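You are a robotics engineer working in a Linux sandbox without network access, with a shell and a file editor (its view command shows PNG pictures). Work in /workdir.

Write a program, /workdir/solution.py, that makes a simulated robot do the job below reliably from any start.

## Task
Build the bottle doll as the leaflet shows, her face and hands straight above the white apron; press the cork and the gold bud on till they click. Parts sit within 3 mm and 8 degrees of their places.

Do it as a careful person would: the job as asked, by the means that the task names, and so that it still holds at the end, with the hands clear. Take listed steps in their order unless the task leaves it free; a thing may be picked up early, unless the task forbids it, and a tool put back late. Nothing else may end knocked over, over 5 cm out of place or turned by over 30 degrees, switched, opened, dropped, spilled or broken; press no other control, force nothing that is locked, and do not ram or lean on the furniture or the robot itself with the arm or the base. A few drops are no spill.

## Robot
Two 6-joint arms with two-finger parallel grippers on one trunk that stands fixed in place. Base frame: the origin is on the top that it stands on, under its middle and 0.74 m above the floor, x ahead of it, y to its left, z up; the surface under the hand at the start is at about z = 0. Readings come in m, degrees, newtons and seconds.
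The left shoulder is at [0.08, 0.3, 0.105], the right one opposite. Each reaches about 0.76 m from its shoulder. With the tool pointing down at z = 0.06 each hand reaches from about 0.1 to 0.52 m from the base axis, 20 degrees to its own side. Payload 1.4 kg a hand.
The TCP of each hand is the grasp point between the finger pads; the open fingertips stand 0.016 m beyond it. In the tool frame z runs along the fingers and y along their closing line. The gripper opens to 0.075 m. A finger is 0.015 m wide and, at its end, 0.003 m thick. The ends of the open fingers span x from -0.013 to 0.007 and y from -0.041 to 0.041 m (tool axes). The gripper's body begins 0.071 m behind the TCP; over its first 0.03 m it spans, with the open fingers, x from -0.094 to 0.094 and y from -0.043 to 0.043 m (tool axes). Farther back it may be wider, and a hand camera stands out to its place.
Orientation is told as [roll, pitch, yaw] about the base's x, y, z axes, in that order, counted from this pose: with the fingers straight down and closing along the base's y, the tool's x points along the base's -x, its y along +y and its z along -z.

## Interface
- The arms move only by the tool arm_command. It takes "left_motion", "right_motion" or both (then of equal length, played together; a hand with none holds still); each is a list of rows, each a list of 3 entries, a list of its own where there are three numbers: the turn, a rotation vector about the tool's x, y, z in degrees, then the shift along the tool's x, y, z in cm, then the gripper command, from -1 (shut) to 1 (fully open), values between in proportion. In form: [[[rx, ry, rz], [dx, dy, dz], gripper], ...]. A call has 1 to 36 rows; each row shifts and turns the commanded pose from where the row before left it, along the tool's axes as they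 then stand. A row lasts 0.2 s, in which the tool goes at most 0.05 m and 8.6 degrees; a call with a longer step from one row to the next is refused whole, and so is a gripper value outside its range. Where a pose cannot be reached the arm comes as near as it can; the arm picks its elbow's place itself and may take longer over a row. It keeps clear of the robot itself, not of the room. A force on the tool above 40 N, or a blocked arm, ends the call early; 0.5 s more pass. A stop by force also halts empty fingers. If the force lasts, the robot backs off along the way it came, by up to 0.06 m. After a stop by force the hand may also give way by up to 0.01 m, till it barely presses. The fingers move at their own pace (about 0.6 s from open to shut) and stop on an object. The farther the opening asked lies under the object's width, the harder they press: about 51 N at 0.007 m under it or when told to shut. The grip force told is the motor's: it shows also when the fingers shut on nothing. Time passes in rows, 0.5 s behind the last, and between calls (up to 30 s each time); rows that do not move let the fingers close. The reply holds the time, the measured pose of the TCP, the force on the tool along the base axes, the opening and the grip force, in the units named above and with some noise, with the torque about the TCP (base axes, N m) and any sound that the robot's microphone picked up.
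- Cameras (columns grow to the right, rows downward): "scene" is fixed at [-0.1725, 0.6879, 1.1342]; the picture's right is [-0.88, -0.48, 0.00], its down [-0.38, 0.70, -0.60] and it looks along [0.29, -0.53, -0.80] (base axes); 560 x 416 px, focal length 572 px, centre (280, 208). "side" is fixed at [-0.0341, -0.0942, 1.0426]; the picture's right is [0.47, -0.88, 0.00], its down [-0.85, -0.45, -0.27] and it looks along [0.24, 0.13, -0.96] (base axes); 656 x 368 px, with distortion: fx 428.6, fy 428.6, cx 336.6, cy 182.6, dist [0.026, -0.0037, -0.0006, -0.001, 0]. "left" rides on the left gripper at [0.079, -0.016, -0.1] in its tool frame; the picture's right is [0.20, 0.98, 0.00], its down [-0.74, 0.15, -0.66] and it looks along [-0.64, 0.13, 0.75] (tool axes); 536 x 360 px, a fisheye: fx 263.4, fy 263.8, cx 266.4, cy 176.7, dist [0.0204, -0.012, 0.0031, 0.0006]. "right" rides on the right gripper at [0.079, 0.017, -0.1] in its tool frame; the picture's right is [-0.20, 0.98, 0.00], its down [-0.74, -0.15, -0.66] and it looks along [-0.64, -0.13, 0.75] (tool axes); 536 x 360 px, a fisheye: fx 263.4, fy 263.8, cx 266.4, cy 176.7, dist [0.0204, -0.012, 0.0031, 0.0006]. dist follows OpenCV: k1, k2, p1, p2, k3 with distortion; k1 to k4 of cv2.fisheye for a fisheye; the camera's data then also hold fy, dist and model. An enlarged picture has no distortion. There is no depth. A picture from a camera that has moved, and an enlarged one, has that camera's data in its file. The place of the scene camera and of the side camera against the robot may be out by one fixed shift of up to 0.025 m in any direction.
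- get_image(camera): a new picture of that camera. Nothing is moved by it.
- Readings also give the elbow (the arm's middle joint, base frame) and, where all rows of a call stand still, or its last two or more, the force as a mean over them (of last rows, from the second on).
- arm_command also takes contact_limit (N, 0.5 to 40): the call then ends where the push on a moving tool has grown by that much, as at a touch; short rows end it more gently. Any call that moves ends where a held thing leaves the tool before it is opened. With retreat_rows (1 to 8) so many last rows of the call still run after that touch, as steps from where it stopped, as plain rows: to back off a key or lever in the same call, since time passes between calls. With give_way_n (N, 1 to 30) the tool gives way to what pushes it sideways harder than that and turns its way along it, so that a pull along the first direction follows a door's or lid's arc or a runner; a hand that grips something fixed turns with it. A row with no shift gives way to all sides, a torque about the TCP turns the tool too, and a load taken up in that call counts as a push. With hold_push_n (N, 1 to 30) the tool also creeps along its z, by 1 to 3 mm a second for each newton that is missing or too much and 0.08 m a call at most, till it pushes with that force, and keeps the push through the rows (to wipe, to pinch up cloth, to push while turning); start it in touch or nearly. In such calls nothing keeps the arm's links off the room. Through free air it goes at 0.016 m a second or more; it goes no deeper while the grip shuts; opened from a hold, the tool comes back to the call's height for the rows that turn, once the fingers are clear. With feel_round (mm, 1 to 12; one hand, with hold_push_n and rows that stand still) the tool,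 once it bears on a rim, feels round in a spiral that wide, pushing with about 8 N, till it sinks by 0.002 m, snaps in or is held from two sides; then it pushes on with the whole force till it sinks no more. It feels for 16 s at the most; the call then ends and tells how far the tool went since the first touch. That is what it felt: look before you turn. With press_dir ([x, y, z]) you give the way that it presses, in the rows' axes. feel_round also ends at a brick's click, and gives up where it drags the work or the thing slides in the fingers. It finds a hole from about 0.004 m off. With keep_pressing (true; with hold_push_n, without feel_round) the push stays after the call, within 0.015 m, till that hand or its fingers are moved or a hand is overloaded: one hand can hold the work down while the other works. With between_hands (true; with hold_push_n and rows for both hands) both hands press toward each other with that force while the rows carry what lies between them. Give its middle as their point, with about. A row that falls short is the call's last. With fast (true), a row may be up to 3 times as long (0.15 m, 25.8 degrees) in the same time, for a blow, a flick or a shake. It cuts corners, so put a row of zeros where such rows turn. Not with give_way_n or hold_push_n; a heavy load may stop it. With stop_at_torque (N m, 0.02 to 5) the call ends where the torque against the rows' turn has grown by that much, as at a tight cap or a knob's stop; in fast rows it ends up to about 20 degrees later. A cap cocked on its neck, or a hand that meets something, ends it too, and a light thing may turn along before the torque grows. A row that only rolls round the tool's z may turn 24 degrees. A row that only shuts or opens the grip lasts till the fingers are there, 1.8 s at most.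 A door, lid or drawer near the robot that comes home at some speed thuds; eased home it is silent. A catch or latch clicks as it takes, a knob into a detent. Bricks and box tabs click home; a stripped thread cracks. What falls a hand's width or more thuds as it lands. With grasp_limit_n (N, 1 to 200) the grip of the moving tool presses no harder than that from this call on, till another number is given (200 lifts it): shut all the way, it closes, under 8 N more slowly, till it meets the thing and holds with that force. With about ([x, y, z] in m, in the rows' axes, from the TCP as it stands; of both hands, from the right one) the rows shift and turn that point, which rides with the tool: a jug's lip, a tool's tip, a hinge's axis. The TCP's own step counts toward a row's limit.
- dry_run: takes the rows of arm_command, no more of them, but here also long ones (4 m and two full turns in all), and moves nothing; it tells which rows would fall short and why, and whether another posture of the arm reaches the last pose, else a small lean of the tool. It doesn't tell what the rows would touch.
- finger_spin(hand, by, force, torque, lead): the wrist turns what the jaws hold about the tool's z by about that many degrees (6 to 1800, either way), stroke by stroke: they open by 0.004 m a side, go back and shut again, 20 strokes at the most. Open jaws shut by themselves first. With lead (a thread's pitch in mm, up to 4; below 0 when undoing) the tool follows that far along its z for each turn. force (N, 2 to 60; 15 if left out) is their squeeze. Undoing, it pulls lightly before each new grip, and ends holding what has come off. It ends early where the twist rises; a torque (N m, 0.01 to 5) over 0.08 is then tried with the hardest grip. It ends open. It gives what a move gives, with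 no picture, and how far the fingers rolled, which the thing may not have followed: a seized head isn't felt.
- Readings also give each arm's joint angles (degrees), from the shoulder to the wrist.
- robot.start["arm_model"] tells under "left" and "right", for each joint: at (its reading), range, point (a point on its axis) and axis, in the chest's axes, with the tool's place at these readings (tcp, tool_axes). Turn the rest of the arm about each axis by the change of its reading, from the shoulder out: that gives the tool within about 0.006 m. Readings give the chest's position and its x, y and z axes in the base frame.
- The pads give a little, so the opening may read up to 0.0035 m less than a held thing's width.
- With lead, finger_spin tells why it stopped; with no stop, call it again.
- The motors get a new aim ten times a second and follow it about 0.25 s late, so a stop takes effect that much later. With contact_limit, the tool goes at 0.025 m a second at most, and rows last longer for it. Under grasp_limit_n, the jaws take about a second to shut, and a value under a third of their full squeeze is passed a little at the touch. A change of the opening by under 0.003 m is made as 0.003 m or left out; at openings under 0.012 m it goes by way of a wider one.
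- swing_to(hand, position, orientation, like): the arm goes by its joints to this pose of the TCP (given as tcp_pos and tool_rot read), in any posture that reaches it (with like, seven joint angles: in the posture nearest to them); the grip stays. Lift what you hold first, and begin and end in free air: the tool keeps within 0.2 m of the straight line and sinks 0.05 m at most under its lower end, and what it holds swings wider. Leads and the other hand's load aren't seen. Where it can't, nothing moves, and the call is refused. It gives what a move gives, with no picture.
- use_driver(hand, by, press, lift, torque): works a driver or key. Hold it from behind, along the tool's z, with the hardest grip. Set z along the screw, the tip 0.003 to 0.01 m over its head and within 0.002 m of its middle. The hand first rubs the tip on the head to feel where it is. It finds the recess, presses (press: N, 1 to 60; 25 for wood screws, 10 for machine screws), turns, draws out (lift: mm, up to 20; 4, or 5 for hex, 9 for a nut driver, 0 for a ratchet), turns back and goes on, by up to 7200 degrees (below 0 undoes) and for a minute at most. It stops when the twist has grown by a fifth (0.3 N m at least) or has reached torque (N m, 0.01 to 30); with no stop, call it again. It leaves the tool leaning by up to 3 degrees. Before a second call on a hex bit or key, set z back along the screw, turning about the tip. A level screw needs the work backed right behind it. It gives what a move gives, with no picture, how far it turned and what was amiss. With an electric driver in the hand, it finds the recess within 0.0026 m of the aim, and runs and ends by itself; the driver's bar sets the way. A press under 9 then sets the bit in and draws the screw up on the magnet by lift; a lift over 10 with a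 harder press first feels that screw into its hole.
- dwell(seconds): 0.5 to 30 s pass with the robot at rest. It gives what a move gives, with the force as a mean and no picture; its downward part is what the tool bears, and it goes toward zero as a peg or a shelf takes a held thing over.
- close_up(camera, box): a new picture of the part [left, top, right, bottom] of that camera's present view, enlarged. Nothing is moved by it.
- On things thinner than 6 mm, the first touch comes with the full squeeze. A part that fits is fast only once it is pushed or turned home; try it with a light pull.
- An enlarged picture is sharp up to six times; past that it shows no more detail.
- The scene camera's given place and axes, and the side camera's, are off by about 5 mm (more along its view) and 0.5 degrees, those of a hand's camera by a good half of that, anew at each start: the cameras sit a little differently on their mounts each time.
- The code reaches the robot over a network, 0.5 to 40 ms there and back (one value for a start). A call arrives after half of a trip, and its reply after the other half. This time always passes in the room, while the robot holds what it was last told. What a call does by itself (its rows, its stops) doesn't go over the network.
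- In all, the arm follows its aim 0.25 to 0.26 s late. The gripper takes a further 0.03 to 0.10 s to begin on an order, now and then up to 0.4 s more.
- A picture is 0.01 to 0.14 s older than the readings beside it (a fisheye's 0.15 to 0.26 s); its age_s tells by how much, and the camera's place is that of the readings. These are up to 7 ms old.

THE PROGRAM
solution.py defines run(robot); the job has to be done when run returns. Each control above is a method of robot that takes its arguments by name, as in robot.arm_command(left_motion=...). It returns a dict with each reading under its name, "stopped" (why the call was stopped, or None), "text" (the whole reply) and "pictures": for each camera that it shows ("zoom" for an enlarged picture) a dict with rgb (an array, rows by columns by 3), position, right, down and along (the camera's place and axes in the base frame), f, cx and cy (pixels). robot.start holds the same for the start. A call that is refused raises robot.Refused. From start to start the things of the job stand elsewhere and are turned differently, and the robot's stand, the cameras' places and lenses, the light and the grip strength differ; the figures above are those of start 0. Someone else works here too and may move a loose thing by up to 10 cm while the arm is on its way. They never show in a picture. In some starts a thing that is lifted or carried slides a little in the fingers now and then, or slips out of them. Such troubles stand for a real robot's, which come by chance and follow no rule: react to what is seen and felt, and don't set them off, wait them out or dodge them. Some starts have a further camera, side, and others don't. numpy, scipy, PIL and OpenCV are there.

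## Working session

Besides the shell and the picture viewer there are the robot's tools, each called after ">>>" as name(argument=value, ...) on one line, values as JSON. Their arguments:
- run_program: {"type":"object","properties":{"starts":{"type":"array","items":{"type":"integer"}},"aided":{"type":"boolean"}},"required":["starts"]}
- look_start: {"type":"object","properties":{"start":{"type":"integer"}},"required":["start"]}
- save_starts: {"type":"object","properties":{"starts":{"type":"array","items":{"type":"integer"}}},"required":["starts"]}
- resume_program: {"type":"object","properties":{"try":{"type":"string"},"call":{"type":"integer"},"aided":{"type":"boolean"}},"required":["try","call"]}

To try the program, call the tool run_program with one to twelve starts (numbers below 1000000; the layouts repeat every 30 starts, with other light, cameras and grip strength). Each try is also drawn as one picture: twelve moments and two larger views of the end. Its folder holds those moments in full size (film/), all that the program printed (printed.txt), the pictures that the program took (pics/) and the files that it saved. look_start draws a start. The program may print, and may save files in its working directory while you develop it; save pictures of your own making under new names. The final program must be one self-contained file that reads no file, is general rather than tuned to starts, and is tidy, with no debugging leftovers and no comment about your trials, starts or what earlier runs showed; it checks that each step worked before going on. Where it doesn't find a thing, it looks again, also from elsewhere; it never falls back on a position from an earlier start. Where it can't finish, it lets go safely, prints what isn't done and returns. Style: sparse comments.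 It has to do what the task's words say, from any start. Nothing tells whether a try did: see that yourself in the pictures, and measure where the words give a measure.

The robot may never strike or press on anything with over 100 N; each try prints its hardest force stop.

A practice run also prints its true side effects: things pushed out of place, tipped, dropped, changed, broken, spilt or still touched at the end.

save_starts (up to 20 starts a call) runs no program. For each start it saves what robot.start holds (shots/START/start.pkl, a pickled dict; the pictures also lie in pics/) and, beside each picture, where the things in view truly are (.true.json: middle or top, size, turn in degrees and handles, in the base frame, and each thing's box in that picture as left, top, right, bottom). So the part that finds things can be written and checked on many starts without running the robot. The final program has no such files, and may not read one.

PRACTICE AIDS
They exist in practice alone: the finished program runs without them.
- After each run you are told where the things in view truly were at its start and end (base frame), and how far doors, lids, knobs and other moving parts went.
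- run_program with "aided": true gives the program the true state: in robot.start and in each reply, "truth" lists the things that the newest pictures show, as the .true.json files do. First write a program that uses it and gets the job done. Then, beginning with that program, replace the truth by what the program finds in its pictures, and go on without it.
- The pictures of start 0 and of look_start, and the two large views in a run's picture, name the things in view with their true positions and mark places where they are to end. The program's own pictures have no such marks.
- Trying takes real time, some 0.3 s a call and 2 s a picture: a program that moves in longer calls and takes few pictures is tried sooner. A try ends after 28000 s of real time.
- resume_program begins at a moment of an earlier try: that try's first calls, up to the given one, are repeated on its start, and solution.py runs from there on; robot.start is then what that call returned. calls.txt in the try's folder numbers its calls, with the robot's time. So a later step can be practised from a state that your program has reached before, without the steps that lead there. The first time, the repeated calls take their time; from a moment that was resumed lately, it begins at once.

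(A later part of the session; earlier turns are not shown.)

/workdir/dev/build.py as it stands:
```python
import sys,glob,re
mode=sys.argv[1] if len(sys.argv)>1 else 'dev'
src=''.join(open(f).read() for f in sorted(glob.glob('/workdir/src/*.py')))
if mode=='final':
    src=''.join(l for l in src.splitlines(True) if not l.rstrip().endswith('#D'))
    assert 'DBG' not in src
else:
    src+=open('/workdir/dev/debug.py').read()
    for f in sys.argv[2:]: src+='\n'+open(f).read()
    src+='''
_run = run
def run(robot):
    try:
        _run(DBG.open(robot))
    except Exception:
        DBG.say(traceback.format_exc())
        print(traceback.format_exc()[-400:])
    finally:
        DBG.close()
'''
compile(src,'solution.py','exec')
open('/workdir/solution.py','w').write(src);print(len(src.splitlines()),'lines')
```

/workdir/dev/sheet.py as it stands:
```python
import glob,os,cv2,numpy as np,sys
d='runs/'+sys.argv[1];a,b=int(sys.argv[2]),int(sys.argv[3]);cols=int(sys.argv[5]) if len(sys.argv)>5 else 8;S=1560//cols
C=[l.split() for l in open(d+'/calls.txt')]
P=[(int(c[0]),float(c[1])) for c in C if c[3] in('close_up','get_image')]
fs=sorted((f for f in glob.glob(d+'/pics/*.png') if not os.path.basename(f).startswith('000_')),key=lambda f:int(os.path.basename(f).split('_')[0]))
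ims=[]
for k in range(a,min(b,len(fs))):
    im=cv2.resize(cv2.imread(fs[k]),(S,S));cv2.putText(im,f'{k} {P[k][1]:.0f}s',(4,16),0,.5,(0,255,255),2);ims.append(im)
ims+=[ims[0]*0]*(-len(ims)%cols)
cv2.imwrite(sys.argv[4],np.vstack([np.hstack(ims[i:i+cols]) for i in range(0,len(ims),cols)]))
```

```bash
cd /workdir; python3 dev/build.py final; python3 /tmp/lint.py; diff /tmp/solution_final_026.py solution.py; grep -n "open(\|DBG\|truth\|start [0-9]" solution.py; awk 'length>135' solution.py | wc -l
```

```text
2668 lines
unused defs ['run']
unused stores ['_']
longest 140 0
8 # Lengths are in mm and angles in radians, except where the robot is spoken to.
111 # ---------------------------------------------------------------- arm kinematics
188 # ---------------------------------------------------------------- cameras
232 # ---------------------------------------------------------------- shapes
234 # Log brightness, red-green and yellow-blue, then their spread: in brightness, in saturation, in hue.
527 # ---------------------------------------------------------------- the kit
656 # Sections through a finger: z, its edges in x, its inner and outer face in y.
676 # ---------------------------------------------------------------- fitting shapes to pictures
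824 # ---------------------------------------------------------------- what is where
826 # An arm's errors: joint zeros, shift and tilt of its foot, sag per N m, and a rest that wanders with posture.
1252 # ---------------------------------------------------------------- moving
1454 # ---------------------------------------------------------------- planning
1749 # ---------------------------------------------------------------- finding things
2030 # ---------------------------------------------------------------- the job
2032 # Poses of the left hand that together overlook its half of the table: x, y, heading, lean, bank.
2037 FLEX = 0.36  # mm that a pressing hand reads too low for each newton
2048 # Getting about
2089 # Looking
2240 # Handling
2445 print(f"The {name} has clicked home." if arm.clicked else f"No click was heard from the {name}.")
2551 # Steps
2646 print(f"Setback: {setback}.")
2664 print("The doll is built.")
2666 print(f"Stopped: {reason}. Not done: " + ", ".join(name for name in job.scene.kit if name not in job.done))
2668 print(f"The hands aren't clear: {job.trouble}.")
1029,1030c1029,1030
<     def loosen(self, name, sigma, about=(0, 0, 0)):
<         super().loosen(name, sigma * [1, 1, 1, 1, 1, not (name in self.kit and self.kit[name].round)], about)
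---
>     def allow(self, name, motions, about):
>         super().allow(name, np.multiply(motions, [1, 1, 1, 1, 1, not (name in self.kit and self.kit[name].round)]), about)
1032,1033c1032,1036
<     def doubt_depth(self, side, name, depth):
<         """Allows for what one camera sees poorly: how far off a held part is, and how it leans that way."""
---
>     def doubt_depth(self, side, name):
>         """Allows for what one camera sees poorly: how far off a held part is, and how it leans that way.
> 
>         Gives a unit motion along that camera's line of sight.
>         """
1036c1039,1040
<         self.allow(name, [np.r_[depth * ray, 0 * EZ], np.r_[0 * EZ, 1.5 * DEG * unit(np.cross(ray, EZ))]], grip)
---
>         self.allow(name, [np.r_[1.8 * ray, 0 * EZ], np.r_[0 * EZ, 1.5 * DEG * unit(np.cross(ray, EZ))]], grip)
>         return np.r_[ray, 0 * EZ][None]
1199c1203,1205
<         return refine(shape, pic, M, reaches, covers, prior)
---
>         fit = refine(shape, pic, M, reaches, covers, prior)
>         close = refine(shape, pic, prior[0], reaches[-3:], covers, prior) if len(reaches) > 3 else fit
>         return close if close.score > fit.score + 0.03 and close.count >= 30 else fit
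1204c1210
<         moved: how far it may have been pushed unnoticed.
---
>         moved: how far it may have been pushed unnoticed, as a spread or as rows of motions.
1213c1219,1220
<             second = self.match(pic, shape, M, C + A @ np.diag(moved ** 2) @ A.T, covers)
---
>             moved = np.diag(moved) if moved.ndim == 1 else moved
>             second = self.match(pic, shape, M, C + A @ moved.T @ moved @ A.T, covers)
1229c1236
<                 self.loosen(name, moved, shape.middle)
---
>                 self.allow(name, moved, shape.middle)
1232c1239
<                 self.loosen(name, moved, shape.middle)
---
>                 self.allow(name, moved, shape.middle)
2211c2218
<         seen = self.look(side, name, STUCK if name == self.threaded else SLID if parent in SIDE else PUSHED)
---
>         seen = self.look(side, name, SLID if parent in SIDE else PUSHED)
2215c2222
<         doubtful = seen and scene.score < 0.32 and parent in (side, "table") and name != self.threaded
---
>         doubtful = seen and scene.score < 0.32 and parent in (side, "table")
2344,2350c2351
<             if viewer == side:
<                 held = scene.measure(pic, name, SLID)
<             else:
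<                 for depth in (1.8, 5):
<                     scene.doubt_depth(side, name, depth)
<                     if held := scene.measure(pic, name):
<                         break
---
>             held = scene.measure(pic, name, SLID if viewer == side else 5.2 * scene.doubt_depth(side, name))
2376c2377
<         for height in (6, 2):
---
>         for tolerance in (0, 2.5, 3, np.inf):
2379a2381,2383
>             mouth = apply(scene.local[name], [(min(part.entry, NECK_TOP) - part.entry) * (name == "cork") * EZ])
>             lined_up = norm(apply(inv(scene.spindle(name)[1]) @ arm.T, mouth)[0, :2]) < tolerance
>             height = 2 if lined_up else 6
2381,2382c2385,2387
<             mouth = apply(scene.local[name], [(min(part.entry, NECK_TOP) - part.entry) * (name == "cork") * EZ])[0]
<             arm.settle(hand_at(part.entry + height), (0.2 + 0.15 * height, 1.2), mouth)
---
>             arm.settle(hand_at(part.entry + height), (0.2 + 0.15 * height, 1.2), mouth[0])
>             if lined_up:
>                 break
2451,2452c2456,2457
<         """The cork has play in the neck: stands its stem upright by the bud in the hand."""
<         scene, arm = self.scene, self.arms[side]
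---
>         """The cork has play in the neck: sets its stem upright by the bud, and a little past, as it springs back."""
>         scene, arm, past = self.scene, self.arms[side], None
2460c2465,2466
<             if not 0.9 < norm(off) < 12:
---
>             past = off * 1.5 / max(norm(off), 6) if past is None else past
>             if not 0.8 < norm(off + past) < 15:
2462c2468
<             arm.settle(shifted(arm.T, -off), (0.4, 2))
---
>             arm.settle(shifted(arm.T, -off - past), (0.4, 2))
2493c2499
<         self.recognise(side, name)
---
>         self.look(side, name, STUCK)
2542c2548,2549
<         return beside < (2.7 * leeway if name == "bud" else 9) and abs(above) < 3.3 * leeway and abs(turn) < 6 * DEG * leeway
---
>         room = min(1.8 + 0.25 * self.adjusted.count(name), 2.7) if name == "bud" else 9
>         return beside < room and abs(above) < 3.3 * leeway and abs(turn) < 6 * DEG * leeway
4
```

>>> run_program(starts=[349,350,351,352,353,354,355,356,357,358,359,360])

```text
start 349: the program ran to its end; ended at 804 s after 566 calls; force stops 0; side effects: none; picture: runs/029_start349/film.png
truly, at the start (base frame, m): dress bottle middle [0.475, -0.039, 0.065], turned 87.0 degrees; yarn sash middle [0.304, 0.298, 0.023], turned 89.0 degrees; bodice middle [0.318, 0.211, 0.032], turned -66.0 degrees; pearl necklace middle [0.399, 0.296, 0.023], turned 89.0 degrees; doll head middle [0.273, -0.114, 0.036], turned 34.0 degrees; yarn pad middle [0.386, -0.301, 0.014], turned 0.0 degrees; large water pot middle [0.407, -0.145, 0.032], turned -114.0 degrees; small water pot middle [0.215, -0.218, 0.029], turned 142.0 degrees; long-stemmed cork middle [0.432, 0.205, 0.066], turned 89.0 degrees; gold bud middle [0.291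, -0.203, 0.029], turned 96.0 degrees; bodice board middle [0.368, 0.252, 0.009], turned -91.0 degrees; bead board middle [0.296, -0.202, 0.014], turned -84.0 degrees; doll leaflet middle [0.638, 0.067, 0.133], turned -85.0 degrees; yellow t-shirt middle [0.583, 0.569, 0.032], its own corners (two of the hem, then the upper outer ends) [[0.504, 0.565, 0.001], [0.576, 0.573, 0.001], [0.632, 0.471, 0.001], [0.528, 0.646, 0.001]], the middle of its top edge [0.667, 0.546, 0.005], 21% lying open
truly, at the end (base frame, m): dress bottle middle [0.312, 0.001, 0.065], turned -42.0 degrees; yarn sash middle [0.312, 0.001, 0.085], turned 38.0 degrees; bodice middle [0.309, -0.002, 0.105], turned -43.0 degrees; pearl necklace middle [0.312, 0.002, 0.123], turned 46.0 degrees; doll head middle [0.316, 0.006, 0.154], turned -43.0 degrees; yarn pad middle [0.312, 0.002, 0.176], turned 121.0 degrees; large water pot middle [0.312, 0.002, 0.194], turned -109.0 degrees; small water pot middle [0.312, 0.002, 0.219], turned 124.0 degrees; long-stemmed cork middle [0.312, 0.002, 0.178], turned 85.0 degrees; gold bud middle [0.312, 0.002, 0.242], turned 129.0 degrees; bodice board middle [0.368, 0.252, 0.009], turned -91.0 degrees; bead board middle [0.296, -0.202, 0.014], turned -83.0 degrees; yellow t-shirt middle [0.583, 0.569, 0.032], its own corners (two of the hem, then the upper outer ends) [[0.504, 0.565, 0.001], [0.576, 0.573, 0.001], [0.632, 0.471, 0.001], [0.528, 0.646, 0.001]], the middle of its top edge [0.667, 0.546, 0.005], 21% lying open
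The cork has clicked home.
Setback: the fingers don't get round the pad.
The bud has clicked home.
The doll is built.

start 350: the program ran to its end; ended at 877 s after 637 calls; force stops 0; side effects: none; picture: runs/029_start350/film.png
truly, at the start (base frame, m): dress bottle middle [0.383, 0.118, 0.065], turned -158.0 degrees; yarn sash middle [0.312, 0.398, 0.023], turned 86.0 degrees; bodice middle [0.322, 0.31, 0.032], turned -69.0 degrees; pearl necklace middle [0.407, 0.392, 0.023], turned 86.0 degrees; doll head middle [0.297, -0.068, 0.036], turned -128.0 degrees; yarn pad middle [0.27, -0.23, 0.014], turned -179.0 degrees; large water pot middle [0.456, -0.041, 0.021], turned 104.0 degrees; small water pot middle [0.419, -0.137, 0.029], turned 180.0 degrees; long-stemmed cork middle [0.436, 0.3, 0.066], turned 86.0 degrees; gold bud middle [0.307, -0.127, 0.029], turned 82.0 degrees; bodice board middle [0.374, 0.349, 0.009], turned -94.0 degrees; bead board middle [0.312, -0.127, 0.014], turned -98.0 degrees; doll leaflet middle [0.647, 0.093, 0.133], turned -84.0 degrees; yellow t-shirt middle [0.583, 0.669, 0.032], its own corners (two of the hem, then the upper outer ends) [[0.504, 0.665, 0.001], [0.576, 0.673, 0.001], [0.632, 0.571, 0.001], [0.528, 0.746, 0.001]], the middle of its top edge [0.667, 0.646, 0.005], 21% lying open
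truly, at the end (base frame, m): dress bottle middle [0.301, 0.049, 0.065], turned -50.0 degrees; yarn sash middle [0.301, 0.049, 0.085], turned 26.0 degrees; bodice middle [0.297, 0.046, 0.105], turned -49.0 degrees; pearl necklace middle [0.3, 0.049, 0.123], turned 24.0 degrees; doll head middle [0.305, 0.053, 0.154], turned -48.0 degrees; yarn pad middle [0.301, 0.049, 0.176], turned 13.0 degrees; large water pot middle [0.301, 0.049, 0.194], turned 105.0 degrees; small water pot middle [0.301, 0.049, 0.219], turned -151.0 degrees; long-stemmed cork middle [0.301, 0.049, 0.178], turned 75.0 degrees; gold bud middle [0.301, 0.049, 0.242], turned 77.0 degrees; bodice board middle [0.374, 0.349, 0.009], turned -94.0 degrees; bead board middle [0.312, -0.127, 0.014], turned -98.0 degrees; yellow t-shirt middle [0.583, 0.669, 0.032], its own corners (two of the hem, then the upper outer ends) [[0.504, 0.665, 0.001], [0.576, 0.673, 0.001], [0.632, 0.571, 0.001], [0.528, 0.746, 0.001]], the middle of its top edge [0.667, 0.646, 0.005], 21% lying open
The cork has clicked home.
Setback: the fingers don't get round the pad.
The bud has clicked home.
The doll is built.

start 351: the program ran to its end; ended at 823 s after 592 calls; force stops 0; side effects: none; picture: runs/029_start351/film.png
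truly, at the start (base frame, m): dress bottle middle [0.467, 0.053, 0.065], turned -99.0 degrees; yarn sash middle [0.332, 0.382, 0.023], turned 96.0 degrees; bodice middle [0.356, 0.297, 0.032], turned -59.0 degrees; pearl necklace middle [0.426, 0.391, 0.023], turned 96.0 degrees; doll head middle [0.38, -0.126, 0.036], turned -14.0 degrees; yarn pad middle [0.318, -0.032, 0.022], turned 25.0 degrees; large water pot middle [0.31, -0.262, 0.018], turned -139.0 degrees; small water pot middle [0.274, -0.097, 0.029], turned 33.0 degrees; long-stemmed cork middle [0.47, 0.305, 0.066], turned 96.0 degrees; gold bud middle [0.275, -0.147, 0.029], turned 110.0 degrees; bodice board middle [0.401, 0.343, 0.009], turned -84.0 degrees; bead board middle [0.279, -0.145, 0.014], turned -70.0 degrees; doll leaflet middle [0.623, -0.007, 0.133], turned -89.0 degrees; yellow t-shirt middle [0.583, 0.669, 0.032], its own corners (two of the hem, then the upper outer ends) [[0.504, 0.665, 0.001], [0.576, 0.673, 0.001], [0.632, 0.571, 0.001], [0.528, 0.746, 0.001]], the middle of its top edge [0.667, 0.646, 0.005], 21% lying open
truly, at the end (base frame, m): dress bottle middle [0.299, 0.059, 0.065], turned -51.0 degrees; yarn sash middle [0.3, 0.059, 0.085], turned 33.0 degrees; bodice middle [0.296, 0.056, 0.105], turned -51.0 degrees; pearl necklace middle [0.299, 0.059, 0.123], turned 34.0 degrees; doll head middle [0.305, 0.063, 0.154], turned -52.0 degrees; yarn pad middle [0.299, 0.06, 0.176], turned 20.0 degrees; large water pot middle [0.299, 0.06, 0.194], turned 8.0 degrees; small water pot middle [0.299, 0.06, 0.219], turned 44.0 degrees; long-stemmed cork middle [0.299, 0.059, 0.178], turned 44.0 degrees; gold bud middle [0.299, 0.06, 0.242], turned 119.0 degrees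; bodice board middle [0.401, 0.343, 0.009], turned -84.0 degrees; bead board middle [0.279, -0.145, 0.014], turned -70.0 degrees; yellow t-shirt middle [0.583, 0.669, 0.032], its own corners (two of the hem, then the upper outer ends) [[0.504, 0.665, 0.001], [0.576, 0.673, 0.001], [0.632, 0.571, 0.001], [0.528, 0.746, 0.001]], the middle of its top edge [0.667, 0.646, 0.005], 21% lying open
The cork has clicked home.
Setback: the fingers don't get round the large pot.
The bud has clicked home.
The doll is built.

start 352: the program ran to its end; ended at 876 s after 605 calls; force stops 0; side effects: none; picture: runs/029_start352/film.png
truly, at the start (base frame, m): dress bottle middle [0.379, 0.073, 0.065], turned 53.0 degrees; yarn sash middle [0.287, 0.36, 0.023], turned 100.0 degrees; bodice middle [0.317, 0.277, 0.032], turned -55.0 degrees; pearl necklace middle [0.38, 0.376, 0.023], turned 100.0 degrees; doll head middle [0.395, -0.245, 0.036], turned 114.0 degrees; yarn pad middle [0.472, -0.118, 0.004], turned -170.0 degrees; large water pot middle [0.301, -0.257, 0.032], turned -53.0 degrees; small water pot middle [0.369, -0.111, 0.029], turned 23.0 degrees; long-stemmed cork middle [0.43, 0.293, 0.066], turned 100.0 degrees; gold bud middle [0.311, -0.177, 0.029], turned 69.0 degrees; bodice board middle [0.358, 0.327, 0.009], turned -80.0 degrees; bead board middle [0.315, -0.179, 0.014], turned -111.0 degrees; doll leaflet middle [0.65, 0.129, 0.133], turned -92.0 degrees; yellow t-shirt middle [0.583, 0.669, 0.032], its own corners (two of the hem, then the upper outer ends) [[0.504, 0.665, 0.001], [0.576, 0.673, 0.001], [0.632, 0.571, 0.001], [0.528, 0.746, 0.001]], the middle of its top edge [0.667, 0.646, 0.005], 21% lying open
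truly, at the end (base frame, m): dress bottle middle [0.297, 0.012, 0.065], turned -51.0 degrees; yarn sash middle [0.297, 0.012, 0.085], turned 4.0 degrees; bodice middle [0.294, 0.009, 0.105], turned -51.0 degrees; pearl necklace middle [0.297, 0.012, 0.123], turned 28.0 degrees; doll head middle [0.301, 0.016, 0.154], turned -50.0 degrees; yarn pad middle [0.297, 0.012, 0.176], turned -148.0 degrees; large water pot middle [0.296, 0.012, 0.194], turned -45.0 degrees; small water pot middle [0.296, 0.012, 0.219], turned 52.0 degrees; long-stemmed cork middle [0.296, 0.012, 0.178], turned 54.0 degrees; gold bud middle [0.296, 0.012, 0.242], turned 48.0 degrees; bodice board middle [0.358, 0.327, 0.009], turned -80.0 degrees; bead board middle [0.315, -0.179, 0.014], turned -111.0 degrees; doll leaflet middle [0.65, 0.129, 0.133], turned -92.0 degrees; yellow t-shirt middle [0.583, 0.669, 0.032], its own corners (two of the hem, then the upper outer ends) [[0.504, 0.665, 0.001], [0.576, 0.673, 0.001], [0.632, 0.571, 0.001], [0.528, 0.746, 0.001]], the middle of its top edge [0.667, 0.646, 0.005], 21% lying open
The cork has clicked home.
The bud has clicked home.
The doll is built.

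start 353: the program ran to its end; ended at 897 s after 647 calls; force stops 0; side effects: none; picture: runs/029_start353/film.png
truly, at the start (base frame, m): dress bottle middle [0.319, 0.023, 0.065], turned -145.0 degrees; yarn sash middle [0.248, 0.34, 0.023], turned 96.0 degrees; bodice middle [0.274, 0.256, 0.032], turned -59.0 degrees; pearl necklace middle [0.343, 0.351, 0.023], turned 96.0 degrees; doll head middle [0.413, -0.306, 0.036], turned 142.0 degrees; yarn pad middle [0.407, -0.228, 0.022], turned -126.0 degrees; large water pot middle [0.256, -0.302, 0.032], turned 169.0 degrees; small water pot middle [0.475, -0.19, 0.011], turned 118.0 degrees; long-stemmed cork middle [0.387, 0.265, 0.066], turned 96.0 degrees; gold bud middle [0.329, -0.206, 0.029], turned 89.0 degrees; bodice board middle [0.318, 0.303, 0.009], turned -84.0 degrees; bead board middle [0.334, -0.206, 0.014], turned -91.0 degrees; doll leaflet middle [0.589, 0.085, 0.133], turned -90.0 degrees; yellow t-shirt middle [0.533, 0.619, 0.032], its own corners (two of the hem, then the upper outer ends) [[0.454, 0.615, 0.001], [0.526, 0.623, 0.001], [0.582, 0.521, 0.001], [0.478, 0.696, 0.001]], the middle of its top edge [0.617, 0.596, 0.005], 21% lying open
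truly, at the end (base frame, m): dress bottle middle [0.308, 0.001, 0.065], turned -49.0 degrees; yarn sash middle [0.308, 0.001, 0.085], turned 76.0 degrees; bodice middle [0.305, -0.002, 0.105], turned -48.0 degrees; pearl necklace middle [0.308, 0.0, 0.123], turned 30.0 degrees; doll head middle [0.313, 0.005, 0.154], turned -48.0 degrees; yarn pad middle [0.309, 0.001, 0.176], turned -74.0 degrees; large water pot middle [0.309, 0.001, 0.194], turned 176.0 degrees; small water pot middle [0.309, 0.001, 0.219], turned -162.0 degrees; long-stemmed cork middle [0.309, 0.001, 0.178], turned 101.0 degrees; gold bud middle [0.309, 0.001, 0.242], turned 153.0 degrees; bodice board middle [0.318, 0.303, 0.009], turned -83.0 degrees; bead board middle [0.334, -0.206, 0.014], turned -91.0 degrees; yellow t-shirt middle [0.533, 0.619, 0.032], its own corners (two of the hem, then the upper outer ends) [[0.454, 0.615, 0.001], [0.526, 0.623, 0.001], [0.582, 0.521, 0.001], [0.478, 0.696, 0.001]], the middle of its top edge [0.617, 0.596, 0.005], 21% lying open; doll leaflet middle [0.589, 0.085, 0.133], turned -90.0 degrees
The cork has clicked home.
The bud has clicked home.
The doll is built.

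start 354: the program ran to its end; ended at 821 s after 578 calls; force stops 0; side effects: none; picture: runs/029_start354/film.png
truly, at the start (base frame, m): dress bottle middle [0.391, -0.089, 0.065], turned -16.0 degrees; yarn sash middle [0.302, 0.273, 0.023], turned 97.0 degrees; bodice middle [0.329, 0.189, 0.032], turned -58.0 degrees; pearl necklace middle [0.396, 0.285, 0.023], turned 97.0 degrees; doll head middle [0.265, -0.223, 0.036], turned -119.0 degrees; yarn pad middle [0.333, -0.414, 0.013], turned 130.0 degrees; large water pot middle [0.483, -0.209, 0.018], turned 173.0 degrees; small water pot middle [0.384, -0.438, 0.016], turned -2.0 degrees; long-stemmed cork middle [0.442, 0.2, 0.066], turned 97.0 degrees; gold bud middle [0.329, -0.293, 0.029], turned 68.0 degrees; bodice board middle [0.372, 0.237, 0.009], turned -83.0 degrees; bead board middle [0.333, -0.295, 0.014], turned -112.0 degrees; yellow t-shirt middle [0.583, 0.569, 0.032], its own corners (two of the hem, then the upper outer ends) [[0.504, 0.565, 0.001], [0.576, 0.573, 0.001], [0.632, 0.471, 0.001], [0.528, 0.646, 0.001]], the middle of its top edge [0.667, 0.546, 0.005], 21% lying open; doll leaflet middle [0.642, -0.001, 0.133], turned -89.0 degrees
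truly, at the end (base frame, m): dress bottle middle [0.311, 0.002, 0.065], turned -49.0 degrees; yarn sash middle [0.31, 0.002, 0.085], turned 30.0 degrees; bodice middle [0.307, 0.0, 0.105], turned -49.0 degrees; pearl necklace middle [0.311, 0.003, 0.123], turned 48.0 degrees; doll head middle [0.315, 0.006, 0.154], turned -49.0 degrees; yarn pad middle [0.311, 0.003, 0.176], turned -89.0 degrees; large water pot middle [0.311, 0.002, 0.194], turned 108.0 degrees; small water pot middle [0.311, 0.003, 0.219], turned 171.0 degrees; long-stemmed cork middle [0.311, 0.002, 0.178], turned 85.0 degrees; gold bud middle [0.311, 0.003, 0.242], turned -165.0 degrees; bead board middle [0.333, -0.295, 0.014], turned -112.0 degrees; bodice board middle [0.372, 0.237, 0.009], turned -83.0 degrees; yellow t-shirt middle [0.583, 0.569, 0.032], its own corners (two of the hem, then the upper outer ends) [[0.504, 0.565, 0.001], [0.576, 0.573, 0.001], [0.632, 0.471, 0.001], [0.528, 0.646, 0.001]], the middle of its top edge [0.667, 0.546, 0.005], 21% lying open
The cork has clicked home.
The bud has clicked home.
The doll is built.

start 355: the program ran to its end; ended at 934 s after 647 calls; force stops 0; side effects: none; picture: runs/029_start355/film.png
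truly, at the start (base frame, m): dress bottle middle [0.351, 0.026, 0.065], turned 78.0 degrees; yarn sash middle [0.301, 0.28, 0.023], turned 103.0 degrees; bodice middle [0.336, 0.199, 0.032], turned -52.0 degrees; pearl necklace middle [0.394, 0.301, 0.023], turned 103.0 degrees; doll head middle [0.471, -0.109, 0.016], turned -98.0 degrees; yarn pad middle [0.38, -0.392, 0.022], turned -57.0 degrees; large water pot middle [0.308, -0.365, 0.032], turned 125.0 degrees; small water pot middle [0.317, -0.422, 0.029], turned 111.0 degrees; long-stemmed cork middle [0.448, 0.221, 0.066], turned 103.0 degrees; gold bud middle [0.376, -0.306, 0.029], turned 108.0 degrees; bead board middle [0.381, -0.304, 0.014], turned -72.0 degrees; bodice board middle [0.375, 0.25, 0.009], turned -77.0 degrees; yellow t-shirt middle [0.583, 0.569, 0.032], its own corners (two of the hem, then the upper outer ends) [[0.504, 0.565, 0.001], [0.576, 0.573, 0.001], [0.632, 0.471, 0.001], [0.528, 0.646, 0.001]], the middle of its top edge [0.667, 0.546, 0.005], 21% lying open; doll leaflet middle [0.65, 0.02, 0.133], turned -87.0 degrees
truly, at the end (base frame, m): dress bottle middle [0.312, 0.003, 0.065], turned -41.0 degrees; yarn sash middle [0.312, 0.003, 0.085], turned 38.0 degrees; bodice middle [0.309, 0.0, 0.105], turned -40.0 degrees; pearl necklace middle [0.311, 0.003, 0.123], turned 46.0 degrees; doll head middle [0.316, 0.008, 0.154], turned -39.0 degrees; yarn pad middle [0.311, 0.003, 0.176], turned 11.0 degrees; large water pot middle [0.312, 0.003, 0.194], turned 161.0 degrees; small water pot middle [0.311, 0.004, 0.219], turned 175.0 degrees; long-stemmed cork middle [0.312, 0.004, 0.178], turned 11.0 degrees; gold bud middle [0.312, 0.004, 0.242], turned 100.0 degrees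; bead board middle [0.381, -0.305, 0.014], turned -72.0 degrees; bodice board middle [0.375, 0.25, 0.009], turned -77.0 degrees; yellow t-shirt middle [0.583, 0.569, 0.032], its own corners (two of the hem, then the upper outer ends) [[0.504, 0.565, 0.001], [0.576, 0.573, 0.001], [0.632, 0.471, 0.001], [0.528, 0.646, 0.001]], the middle of its top edge [0.667, 0.546, 0.005], 21% lying open
The cork has clicked home.
Setback: the head isn't as it was.
The bud has clicked home.
The doll is built.

start 356: the program ran to its end; ended at 797 s after 568 calls; force stops 0; side effects: none; picture: runs/029_start356/film.png
truly, at the start (base frame, m): dress bottle middle [0.329, -0.018, 0.065], turned -44.0 degrees; yarn sash middle [0.32, 0.24, 0.023], turned 98.0 degrees; bodice middle [0.347, 0.156, 0.032], turned -57.0 degrees; pearl necklace middle [0.414, 0.252, 0.023], turned 98.0 degrees; doll head middle [0.261, -0.212, 0.036], turned -53.0 degrees; yarn pad middle [0.345, -0.183, 0.014], turned 56.0 degrees; large water pot middle [0.212, -0.322, 0.032], turned -69.0 degrees; small water pot middle [0.378, -0.249, 0.029], turned -123.0 degrees; long-stemmed cork middle [0.46, 0.168, 0.066], turned 98.0 degrees; gold bud middle [0.264, -0.291, 0.029], turned 89.0 degrees; bodice board middle [0.39, 0.204, 0.009], turned -82.0 degrees; bead board middle [0.269, -0.291, 0.014], turned -91.0 degrees; yellow t-shirt middle [0.583, 0.519, 0.032], its own corners (two of the hem, then the upper outer ends) [[0.504, 0.515, 0.001], [0.576, 0.523, 0.001], [0.632, 0.421, 0.001], [0.528, 0.596, 0.001]], the middle of its top edge [0.667, 0.496, 0.005], 21% lying open; doll leaflet middle [0.656, -0.11, 0.133], turned -88.0 degrees
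truly, at the end (base frame, m): dress bottle middle [0.329, -0.018, 0.065], turned -44.0 degrees; yarn sash middle [0.329, -0.018, 0.085], turned 63.0 degrees; bodice middle [0.326, -0.02, 0.105], turned -44.0 degrees; pearl necklace middle [0.33, -0.018, 0.123], turned 63.0 degrees; doll head middle [0.334, -0.012, 0.154], turned -43.0 degrees; yarn pad middle [0.33, -0.018, 0.176], turned 26.0 degrees; large water pot middle [0.329, -0.018, 0.194], turned -83.0 degrees; small water pot middle [0.33, -0.018, 0.219], turned -44.0 degrees; long-stemmed cork middle [0.329, -0.018, 0.178], turned 39.0 degrees; gold bud middle [0.329, -0.018, 0.242], turned 90.0 degrees; bead board middle [0.269, -0.291, 0.014], turned -90.0 degrees; bodice board middle [0.39, 0.204, 0.009], turned -82.0 degrees; yellow t-shirt middle [0.583, 0.519, 0.032], its own corners (two of the hem, then the upper outer ends) [[0.504, 0.515, 0.001], [0.576, 0.523, 0.001], [0.632, 0.421, 0.001], [0.528, 0.596, 0.001]], the middle of its top edge [0.667, 0.496, 0.005], 21% lying open
The cork has clicked home.
Setback: the small pot isn't as it was.
The bud has clicked home.
The doll is built.

start 357: the program ran to its end; ended at 912 s after 627 calls; force stops 0; side effects: none; picture: runs/029_start357/film.png
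truly, at the start (base frame, m): dress bottle middle [0.432, -0.085, 0.065], turned 126.0 degrees; yarn sash middle [0.309, 0.192, 0.023], turned 86.0 degrees; bodice middle [0.319, 0.105, 0.032], turned -69.0 degrees; pearl necklace middle [0.404, 0.186, 0.023], turned 86.0 degrees; doll head middle [0.323, -0.375, 0.036], turned 121.0 degrees; yarn pad middle [0.491, -0.248, 0.004], turned 78.0 degrees; large water pot middle [0.555, -0.369, 0.018], turned 162.0 degrees; small water pot middle [0.359, -0.266, 0.029], turned 25.0 degrees; long-stemmed cork middle [0.432, 0.094, 0.066], turned 86.0 degrees; gold bud middle [0.37, -0.347, 0.029], turned 114.0 degrees; bead board middle [0.374, -0.345, 0.014], turned -66.0 degrees; bodice board middle [0.371, 0.143, 0.009], turned -94.0 degrees; yellow t-shirt middle [0.583, 0.469, 0.032], its own corners (two of the hem, then the upper outer ends) [[0.504, 0.465, 0.001], [0.576, 0.473, 0.001], [0.632, 0.371, 0.001], [0.528, 0.546, 0.001]], the middle of its top edge [0.667, 0.446, 0.005], 21% lying open; doll leaflet middle [0.651, -0.104, 0.133], turned -88.0 degrees
truly, at the end (base frame, m): dress bottle middle [0.305, -0.03, 0.065], turned -63.0 degrees; yarn sash middle [0.305, -0.03, 0.085], turned 64.0 degrees; bodice middle [0.302, -0.032, 0.105], turned -63.0 degrees; pearl necklace middle [0.305, -0.029, 0.123], turned 57.0 degrees; doll head middle [0.311, -0.027, 0.154], turned -64.0 degrees; yarn pad middle [0.306, -0.03, 0.176], turned 124.0 degrees; large water pot middle [0.305, -0.029, 0.194], turned 57.0 degrees; small water pot middle [0.306, -0.029, 0.219], turned 54.0 degrees; long-stemmed cork middle [0.305, -0.03, 0.178], turned 95.0 degrees; gold bud middle [0.306, -0.03, 0.242], turned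 -167.0 degrees; bead board middle [0.374, -0.345, 0.014], turned -66.0 degrees; bodice board middle [0.37, 0.143, 0.009], turned -94.0 degrees; yellow t-shirt middle [0.583, 0.469, 0.032], its own corners (two of the hem, then the upper outer ends) [[0.504, 0.465, 0.001], [0.576, 0.473, 0.001], [0.632, 0.371, 0.001], [0.528, 0.546, 0.001]], the middle of its top edge [0.667, 0.446, 0.005], 21% lying open
Setback: the bodice isn't as it was.
The cork has clicked home.
Setback: the large pot isn't as it was.
The bud has clicked home.
The doll is built.

start 358: the program ran to its end; ended at 826 s after 578 calls; force stops 0; side effects: none; picture: runs/029_start358/film.png
truly, at the start (base frame, m): dress bottle middle [0.281, -0.167, 0.065], turned -120.0 degrees; yarn sash middle [0.292, 0.207, 0.023], turned 83.0 degrees; bodice middle [0.298, 0.119, 0.032], turned -72.0 degrees; pearl necklace middle [0.387, 0.196, 0.023], turned 83.0 degrees; doll head middle [0.474, -0.468, 0.016], turned 78.0 degrees; yarn pad middle [0.329, -0.275, 0.004], turned -160.0 degrees; large water pot middle [0.328, -0.399, 0.032], turned -82.0 degrees; small water pot middle [0.385, -0.318, 0.029], turned -87.0 degrees; long-stemmed cork middle [0.411, 0.102, 0.066], turned 83.0 degrees; gold bud middle [0.264, -0.393, 0.029], turned 80.0 degrees; bodice board middle [0.352, 0.154, 0.009], turned -97.0 degrees; bead board middle [0.268, -0.394, 0.014], turned -100.0 degrees; doll leaflet middle [0.601, -0.209, 0.133], turned -90.0 degrees; yellow t-shirt middle [0.533, 0.469, 0.032], its own corners (two of the hem, then the upper outer ends) [[0.454, 0.465, 0.001], [0.526, 0.473, 0.001], [0.582, 0.371, 0.001], [0.478, 0.546, 0.001]], the middle of its top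 edge [0.617, 0.446, 0.005], 21% lying open
truly, at the end (base frame, m): dress bottle middle [0.295, -0.024, 0.065], turned -50.0 degrees; yarn sash middle [0.295, -0.024, 0.085], turned 59.0 degrees; bodice middle [0.292, -0.027, 0.105], turned -50.0 degrees; pearl necklace middle [0.296, -0.024, 0.123], turned 44.0 degrees; doll head middle [0.3, -0.02, 0.154], turned -50.0 degrees; yarn pad middle [0.295, -0.024, 0.176], turned -139.0 degrees; large water pot middle [0.296, -0.024, 0.194], turned -31.0 degrees; small water pot middle [0.296, -0.024, 0.219], turned -37.0 degrees; long-stemmed cork middle [0.295, -0.024, 0.178], turned 82.0 degrees; gold bud middle [0.296, -0.024, 0.242], turned -137.0 degrees; bead board middle [0.268, -0.394, 0.014], turned -100.0 degrees; yellow t-shirt middle [0.533, 0.469, 0.032], its own corners (two of the hem, then the upper outer ends) [[0.454, 0.465, 0.001], [0.526, 0.473, 0.001], [0.582, 0.371, 0.001], [0.478, 0.546, 0.001]], the middle of its top edge [0.617, 0.446, 0.005], 21% lying open; bodice board middle [0.352, 0.154, 0.009], turned -97.0 degrees; doll leaflet middle [0.601, -0.209, 0.133], turned -90.0 degrees
The cork has clicked home.
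Setback: the head isn't as it was.
The bud has clicked home.
The doll is built.

start 359: the program ran to its end; ended at 834 s after 576 calls; force stops 0; side effects: none; picture: runs/029_start359/film.png
truly, at the start (base frame, m): dress bottle middle [0.387, 0.047, 0.065], turned -96.0 degrees; yarn sash middle [0.254, 0.38, 0.023], turned 97.0 degrees; bodice middle [0.279, 0.296, 0.032], turned -58.0 degrees; pearl necklace middle [0.348, 0.391, 0.023], turned 97.0 degrees; doll head middle [0.309, -0.097, 0.036], turned 38.0 degrees; yarn pad middle [0.212, -0.194, 0.022], turned 166.0 degrees; large water pot middle [0.436, -0.215, 0.032], turned -128.0 degrees; small water pot middle [0.416, -0.3, 0.029], turned 73.0 degrees; long-stemmed cork middle [0.393, 0.306, 0.066], turned 97.0 degrees; gold bud middle [0.317, -0.188, 0.029], turned 75.0 degrees; bodice board middle [0.323, 0.343, 0.009], turned -83.0 degrees; bead board middle [0.322, -0.189, 0.014], turned -105.0 degrees; doll leaflet middle [0.603, 0.142, 0.133], turned -94.0 degrees; yellow t-shirt middle [0.533, 0.669, 0.032], its own corners (two of the hem, then the upper outer ends) [[0.454, 0.665, 0.001], [0.526, 0.673, 0.001], [0.582, 0.571, 0.001], [0.478, 0.746, 0.001]], the middle of its top edge [0.617, 0.646, 0.005], 21% lying open
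truly, at the end (base frame, m): dress bottle middle [0.297, 0.009, 0.065], turned -50.0 degrees; yarn sash middle [0.296, 0.009, 0.085], turned -15.0 degrees; bodice middle [0.293, 0.006, 0.105], turned -51.0 degrees; pearl necklace middle [0.297, 0.009, 0.123], turned 31.0 degrees; doll head middle [0.302, 0.014, 0.154], turned -46.0 degrees; yarn pad middle [0.297, 0.009, 0.176], turned 143.0 degrees; large water pot middle [0.297, 0.009, 0.194], turned -91.0 degrees; small water pot middle [0.297, 0.009, 0.219], turned 160.0 degrees; long-stemmed cork middle [0.296, 0.009, 0.178], turned 86.0 degrees; gold bud middle [0.296, 0.009, 0.242], turned 97.0 degrees; bodice board middle [0.323, 0.343, 0.009], turned -83.0 degrees; bead board middle [0.322, -0.189, 0.014], turned -105.0 degrees; doll leaflet middle [0.603, 0.142, 0.133], turned -94.0 degrees; yellow t-shirt middle [0.533, 0.669, 0.032], its own corners (two of the hem, then the upper outer ends) [[0.454, 0.665, 0.001], [0.526, 0.673, 0.001], [0.582, 0.571, 0.001], [0.478, 0.746, 0.001]], the middle of its top edge [0.617, 0.646, 0.005], 21% lying open
The cork has clicked home.
The bud has clicked home.
The doll is built.

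start 360: the program ran to its end; ended at 915 s after 625 calls; force stops 0; side effects: none; picture: runs/029_start360/film.png
truly, at the start (base frame, m): dress bottle middle [0.411, -0.005, 0.065], turned -15.0 degrees; yarn sash middle [0.28, 0.348, 0.023], turned 83.0 degrees; bodice middle [0.286, 0.26, 0.032], turned -72.0 degrees; pearl necklace middle [0.375, 0.337, 0.023], turned 83.0 degrees; doll head middle [0.195, -0.159, 0.036], turned 27.0 degrees; yarn pad middle [0.365, -0.385, 0.004], turned 71.0 degrees; large water pot middle [0.415, -0.133, 0.014], turned -117.0 degrees; small water pot middle [0.165, -0.306, 0.029], turned 40.0 degrees; long-stemmed cork middle [0.399, 0.242, 0.066], turned 83.0 degrees; gold bud middle [0.267, -0.249, 0.029], turned 86.0 degrees; bodice board middle [0.339, 0.296, 0.009], turned -97.0 degrees; bead board middle [0.272, -0.249, 0.014], turned -94.0 degrees; doll leaflet middle [0.591, -0.031, 0.133], turned -89.0 degrees; yellow t-shirt middle [0.533, 0.619, 0.032], its own corners (two of the hem, then the upper outer ends) [[0.454, 0.615, 0.001], [0.526, 0.623, 0.001], [0.582, 0.521, 0.001], [0.478, 0.696, 0.001]], the middle of its top edge [0.617, 0.596, 0.005], 21% lying open
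truly, at the end (base frame, m): dress bottle middle [0.305, 0.001, 0.065], turned -50.0 degrees; yarn sash middle [0.306, 0.001, 0.085], turned -12.0 degrees; bodice middle [0.303, -0.002, 0.105], turned -49.0 degrees; pearl necklace middle [0.306, 0.001, 0.123], turned 35.0 degrees; doll head middle [0.311, 0.005, 0.154], turned -49.0 degrees; yarn pad middle [0.307, 0.001, 0.176], turned 119.0 degrees; large water pot middle [0.306, 0.001, 0.194], turned -95.0 degrees; small water pot middle [0.307, 0.001, 0.219], turned -21.0 degrees; long-stemmed cork middle [0.306, 0.001, 0.179], turned -23.0 degrees; gold bud middle [0.307, 0.001, 0.242], turned -165.0 degrees; bodice board middle [0.339, 0.296, 0.009], turned -97.0 degrees; bead board middle [0.272, -0.249, 0.014], turned -94.0 degrees; yellow t-shirt middle [0.533, 0.619, 0.032], its own corners (two of the hem, then the upper outer ends) [[0.454, 0.615, 0.001], [0.526, 0.623, 0.001], [0.582, 0.521, 0.001], [0.478, 0.696, 0.001]], the middle of its top edge [0.617, 0.596, 0.005], 21% lying open
Setback: the bottle isn't as it was.
Setback: the necklace isn't as it was.
The cork has clicked home.
The bud has clicked home.
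The doll is built.
```

```bash
cd /workdir; cp solution.py /tmp/solution_final_029.py; cmp solution.py runs/029_start360/solution.py && echo same; ls runs/029_start359/film; python3 - <<'EOF'
import cv2,glob,numpy as np,os
ims=[]
for s in range(349,361):
    fs=sorted((f for f in glob.glob(f'runs/029_start{s}/pics/*.png')),key=lambda f:int(os.path.basename(f).split('_')[0]))
    im=np.hstack([cv2.resize(cv2.imread(f)[::-1,::-1],(260,260)) for f in (fs[-6],fs[-2])]);cv2.putText(im,str(s),(4,18),0,.6,(0,255,255),2);ims.append(im)
cv2.imwrite('/tmp/a.png',np.vstack([np.hstack(ims[i:i+3]) for i in range(0,12,3)]))
EOF
```

```text
same
00_0s.png
01_28s.png
02_75s.png
03_122s.png
04_151s.png
05_210s.png
06_263s.png
07_362s.png
08_449s.png
09_558s.png
10_767s.png
11_834s.png
```

View /tmp/a.png

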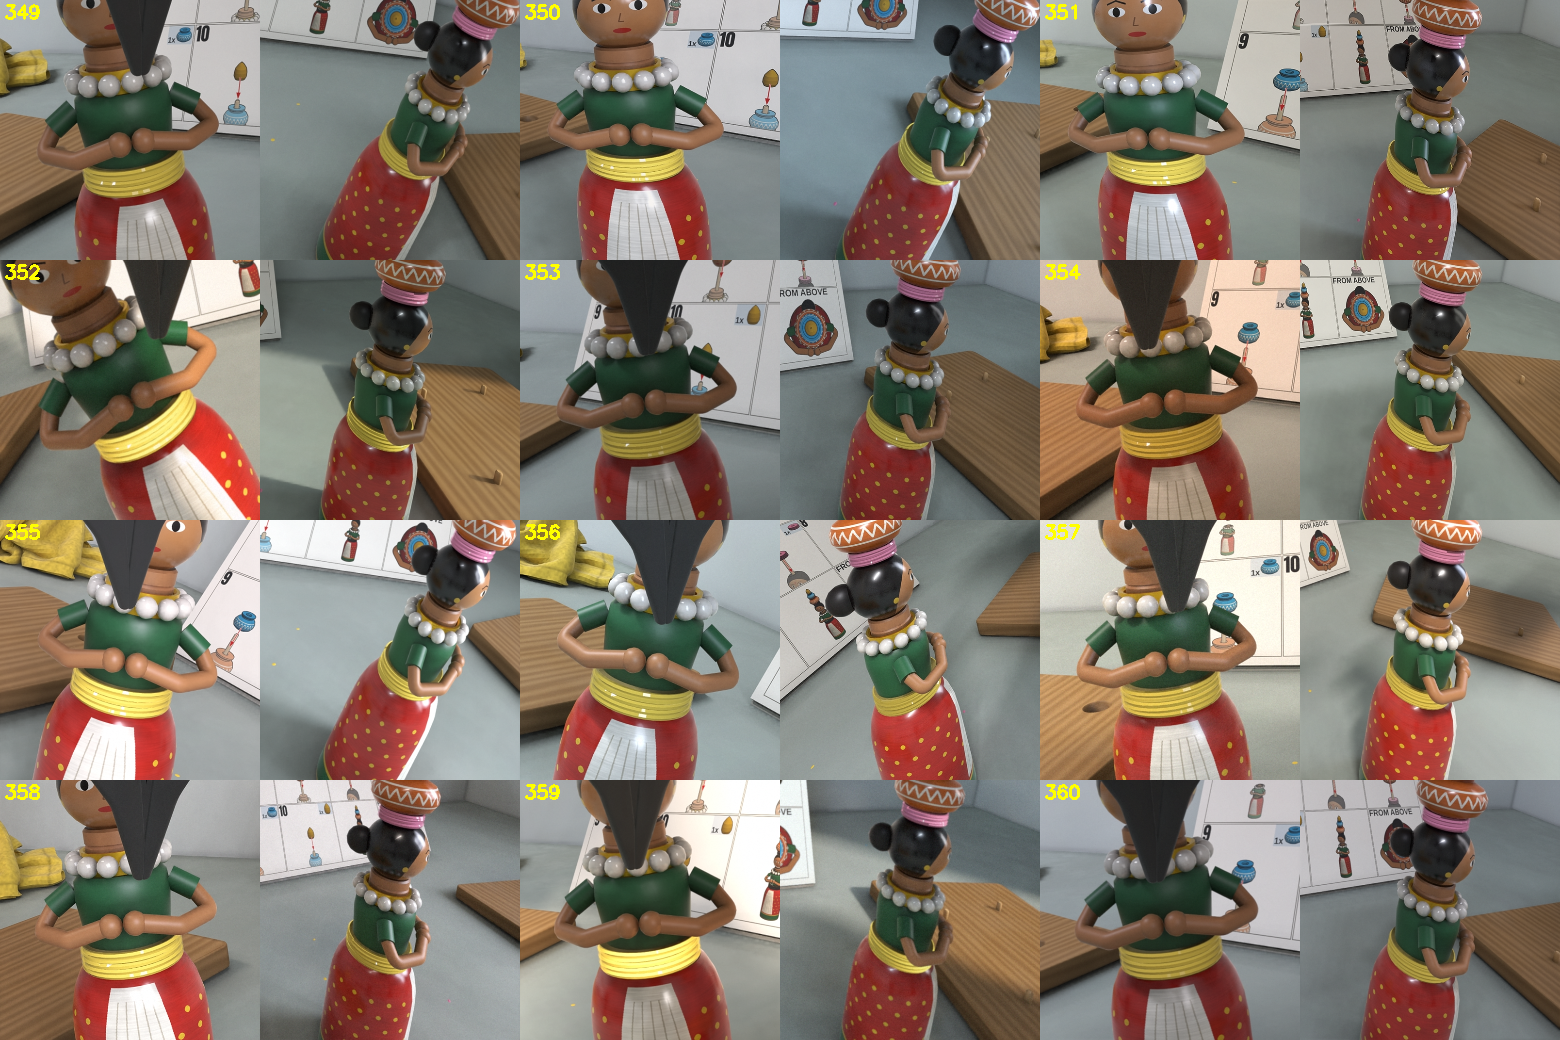

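View /workdir/runs/029_start359/film.png

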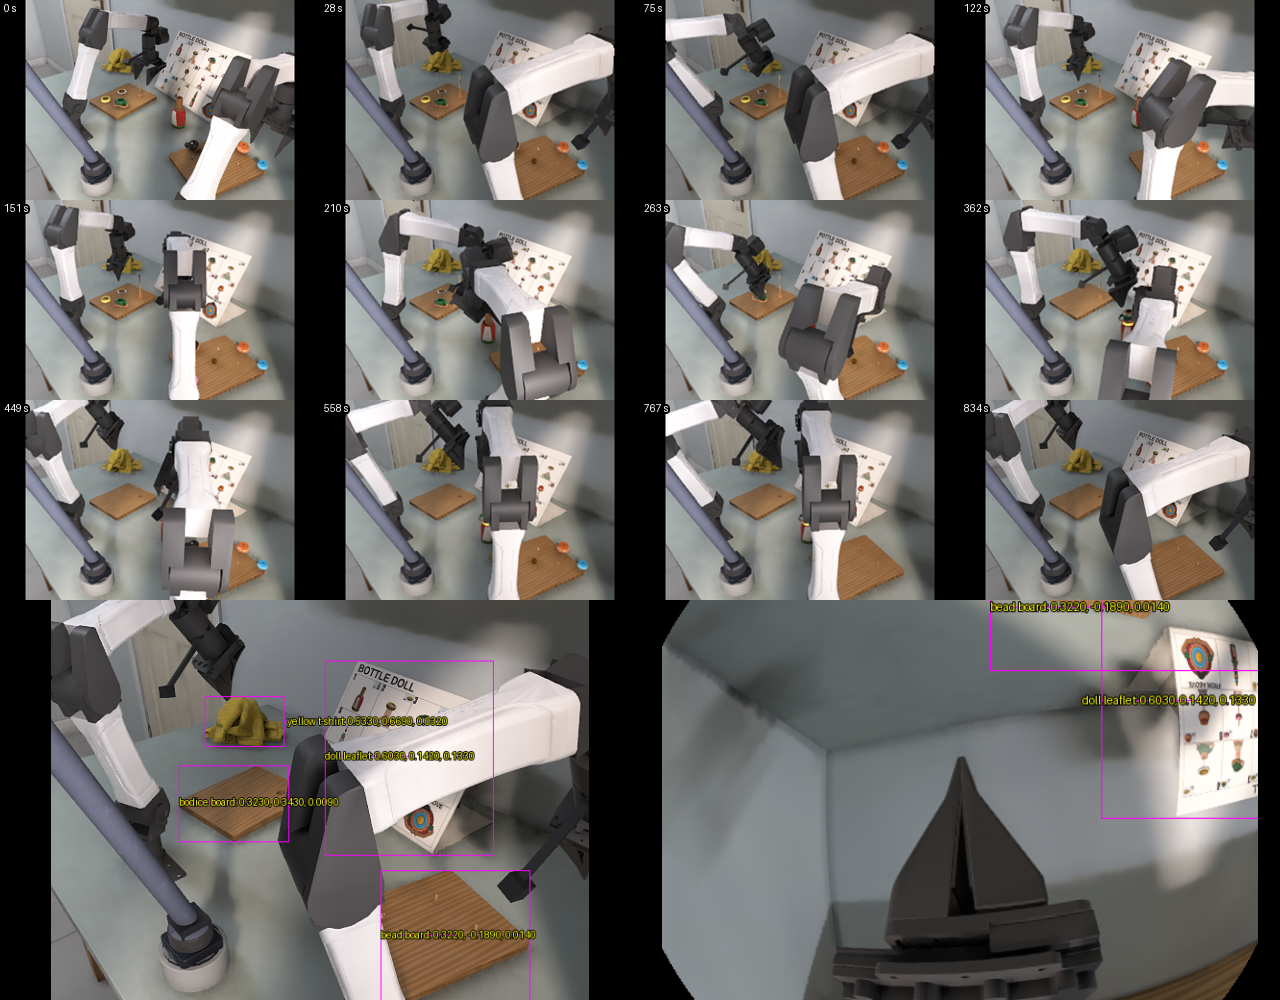

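```bash
cd /workdir; python3 dev/sheet.py 029_start355 76 100 /tmp/s1.png 12; python3 dev/sheet.py 029_start358 72 96 /tmp/s2.png 12; python3 dev/sheet.py 029_start356 108 132 /tmp/s3.png 12;  python3 dev/sheet.py 029_start357 38 62 /tmp/s4.png 12; python3 dev/sheet.py 029_start357 108 132 /tmp/s5.png 12; python3 dev/sheet.py 029_start360 22 70 /tmp/s6.png 12; python3 - <<'EOF'
import cv2,numpy as np
def st(fs,out): cv2.imwrite(out,np.vstack([np.pad(cv2.imread(f),((0,8),(0,0),(0,0)),constant_values=255) for f in fs]))
st(['/tmp/s1.png','/tmp/s2.png','/tmp/s3.png'],'/tmp/a.png');st(['/tmp/s4.png','/tmp/s5.png','/tmp/s6.png'],'/tmp/b.png')
EOF
```

```text
(no output)
```

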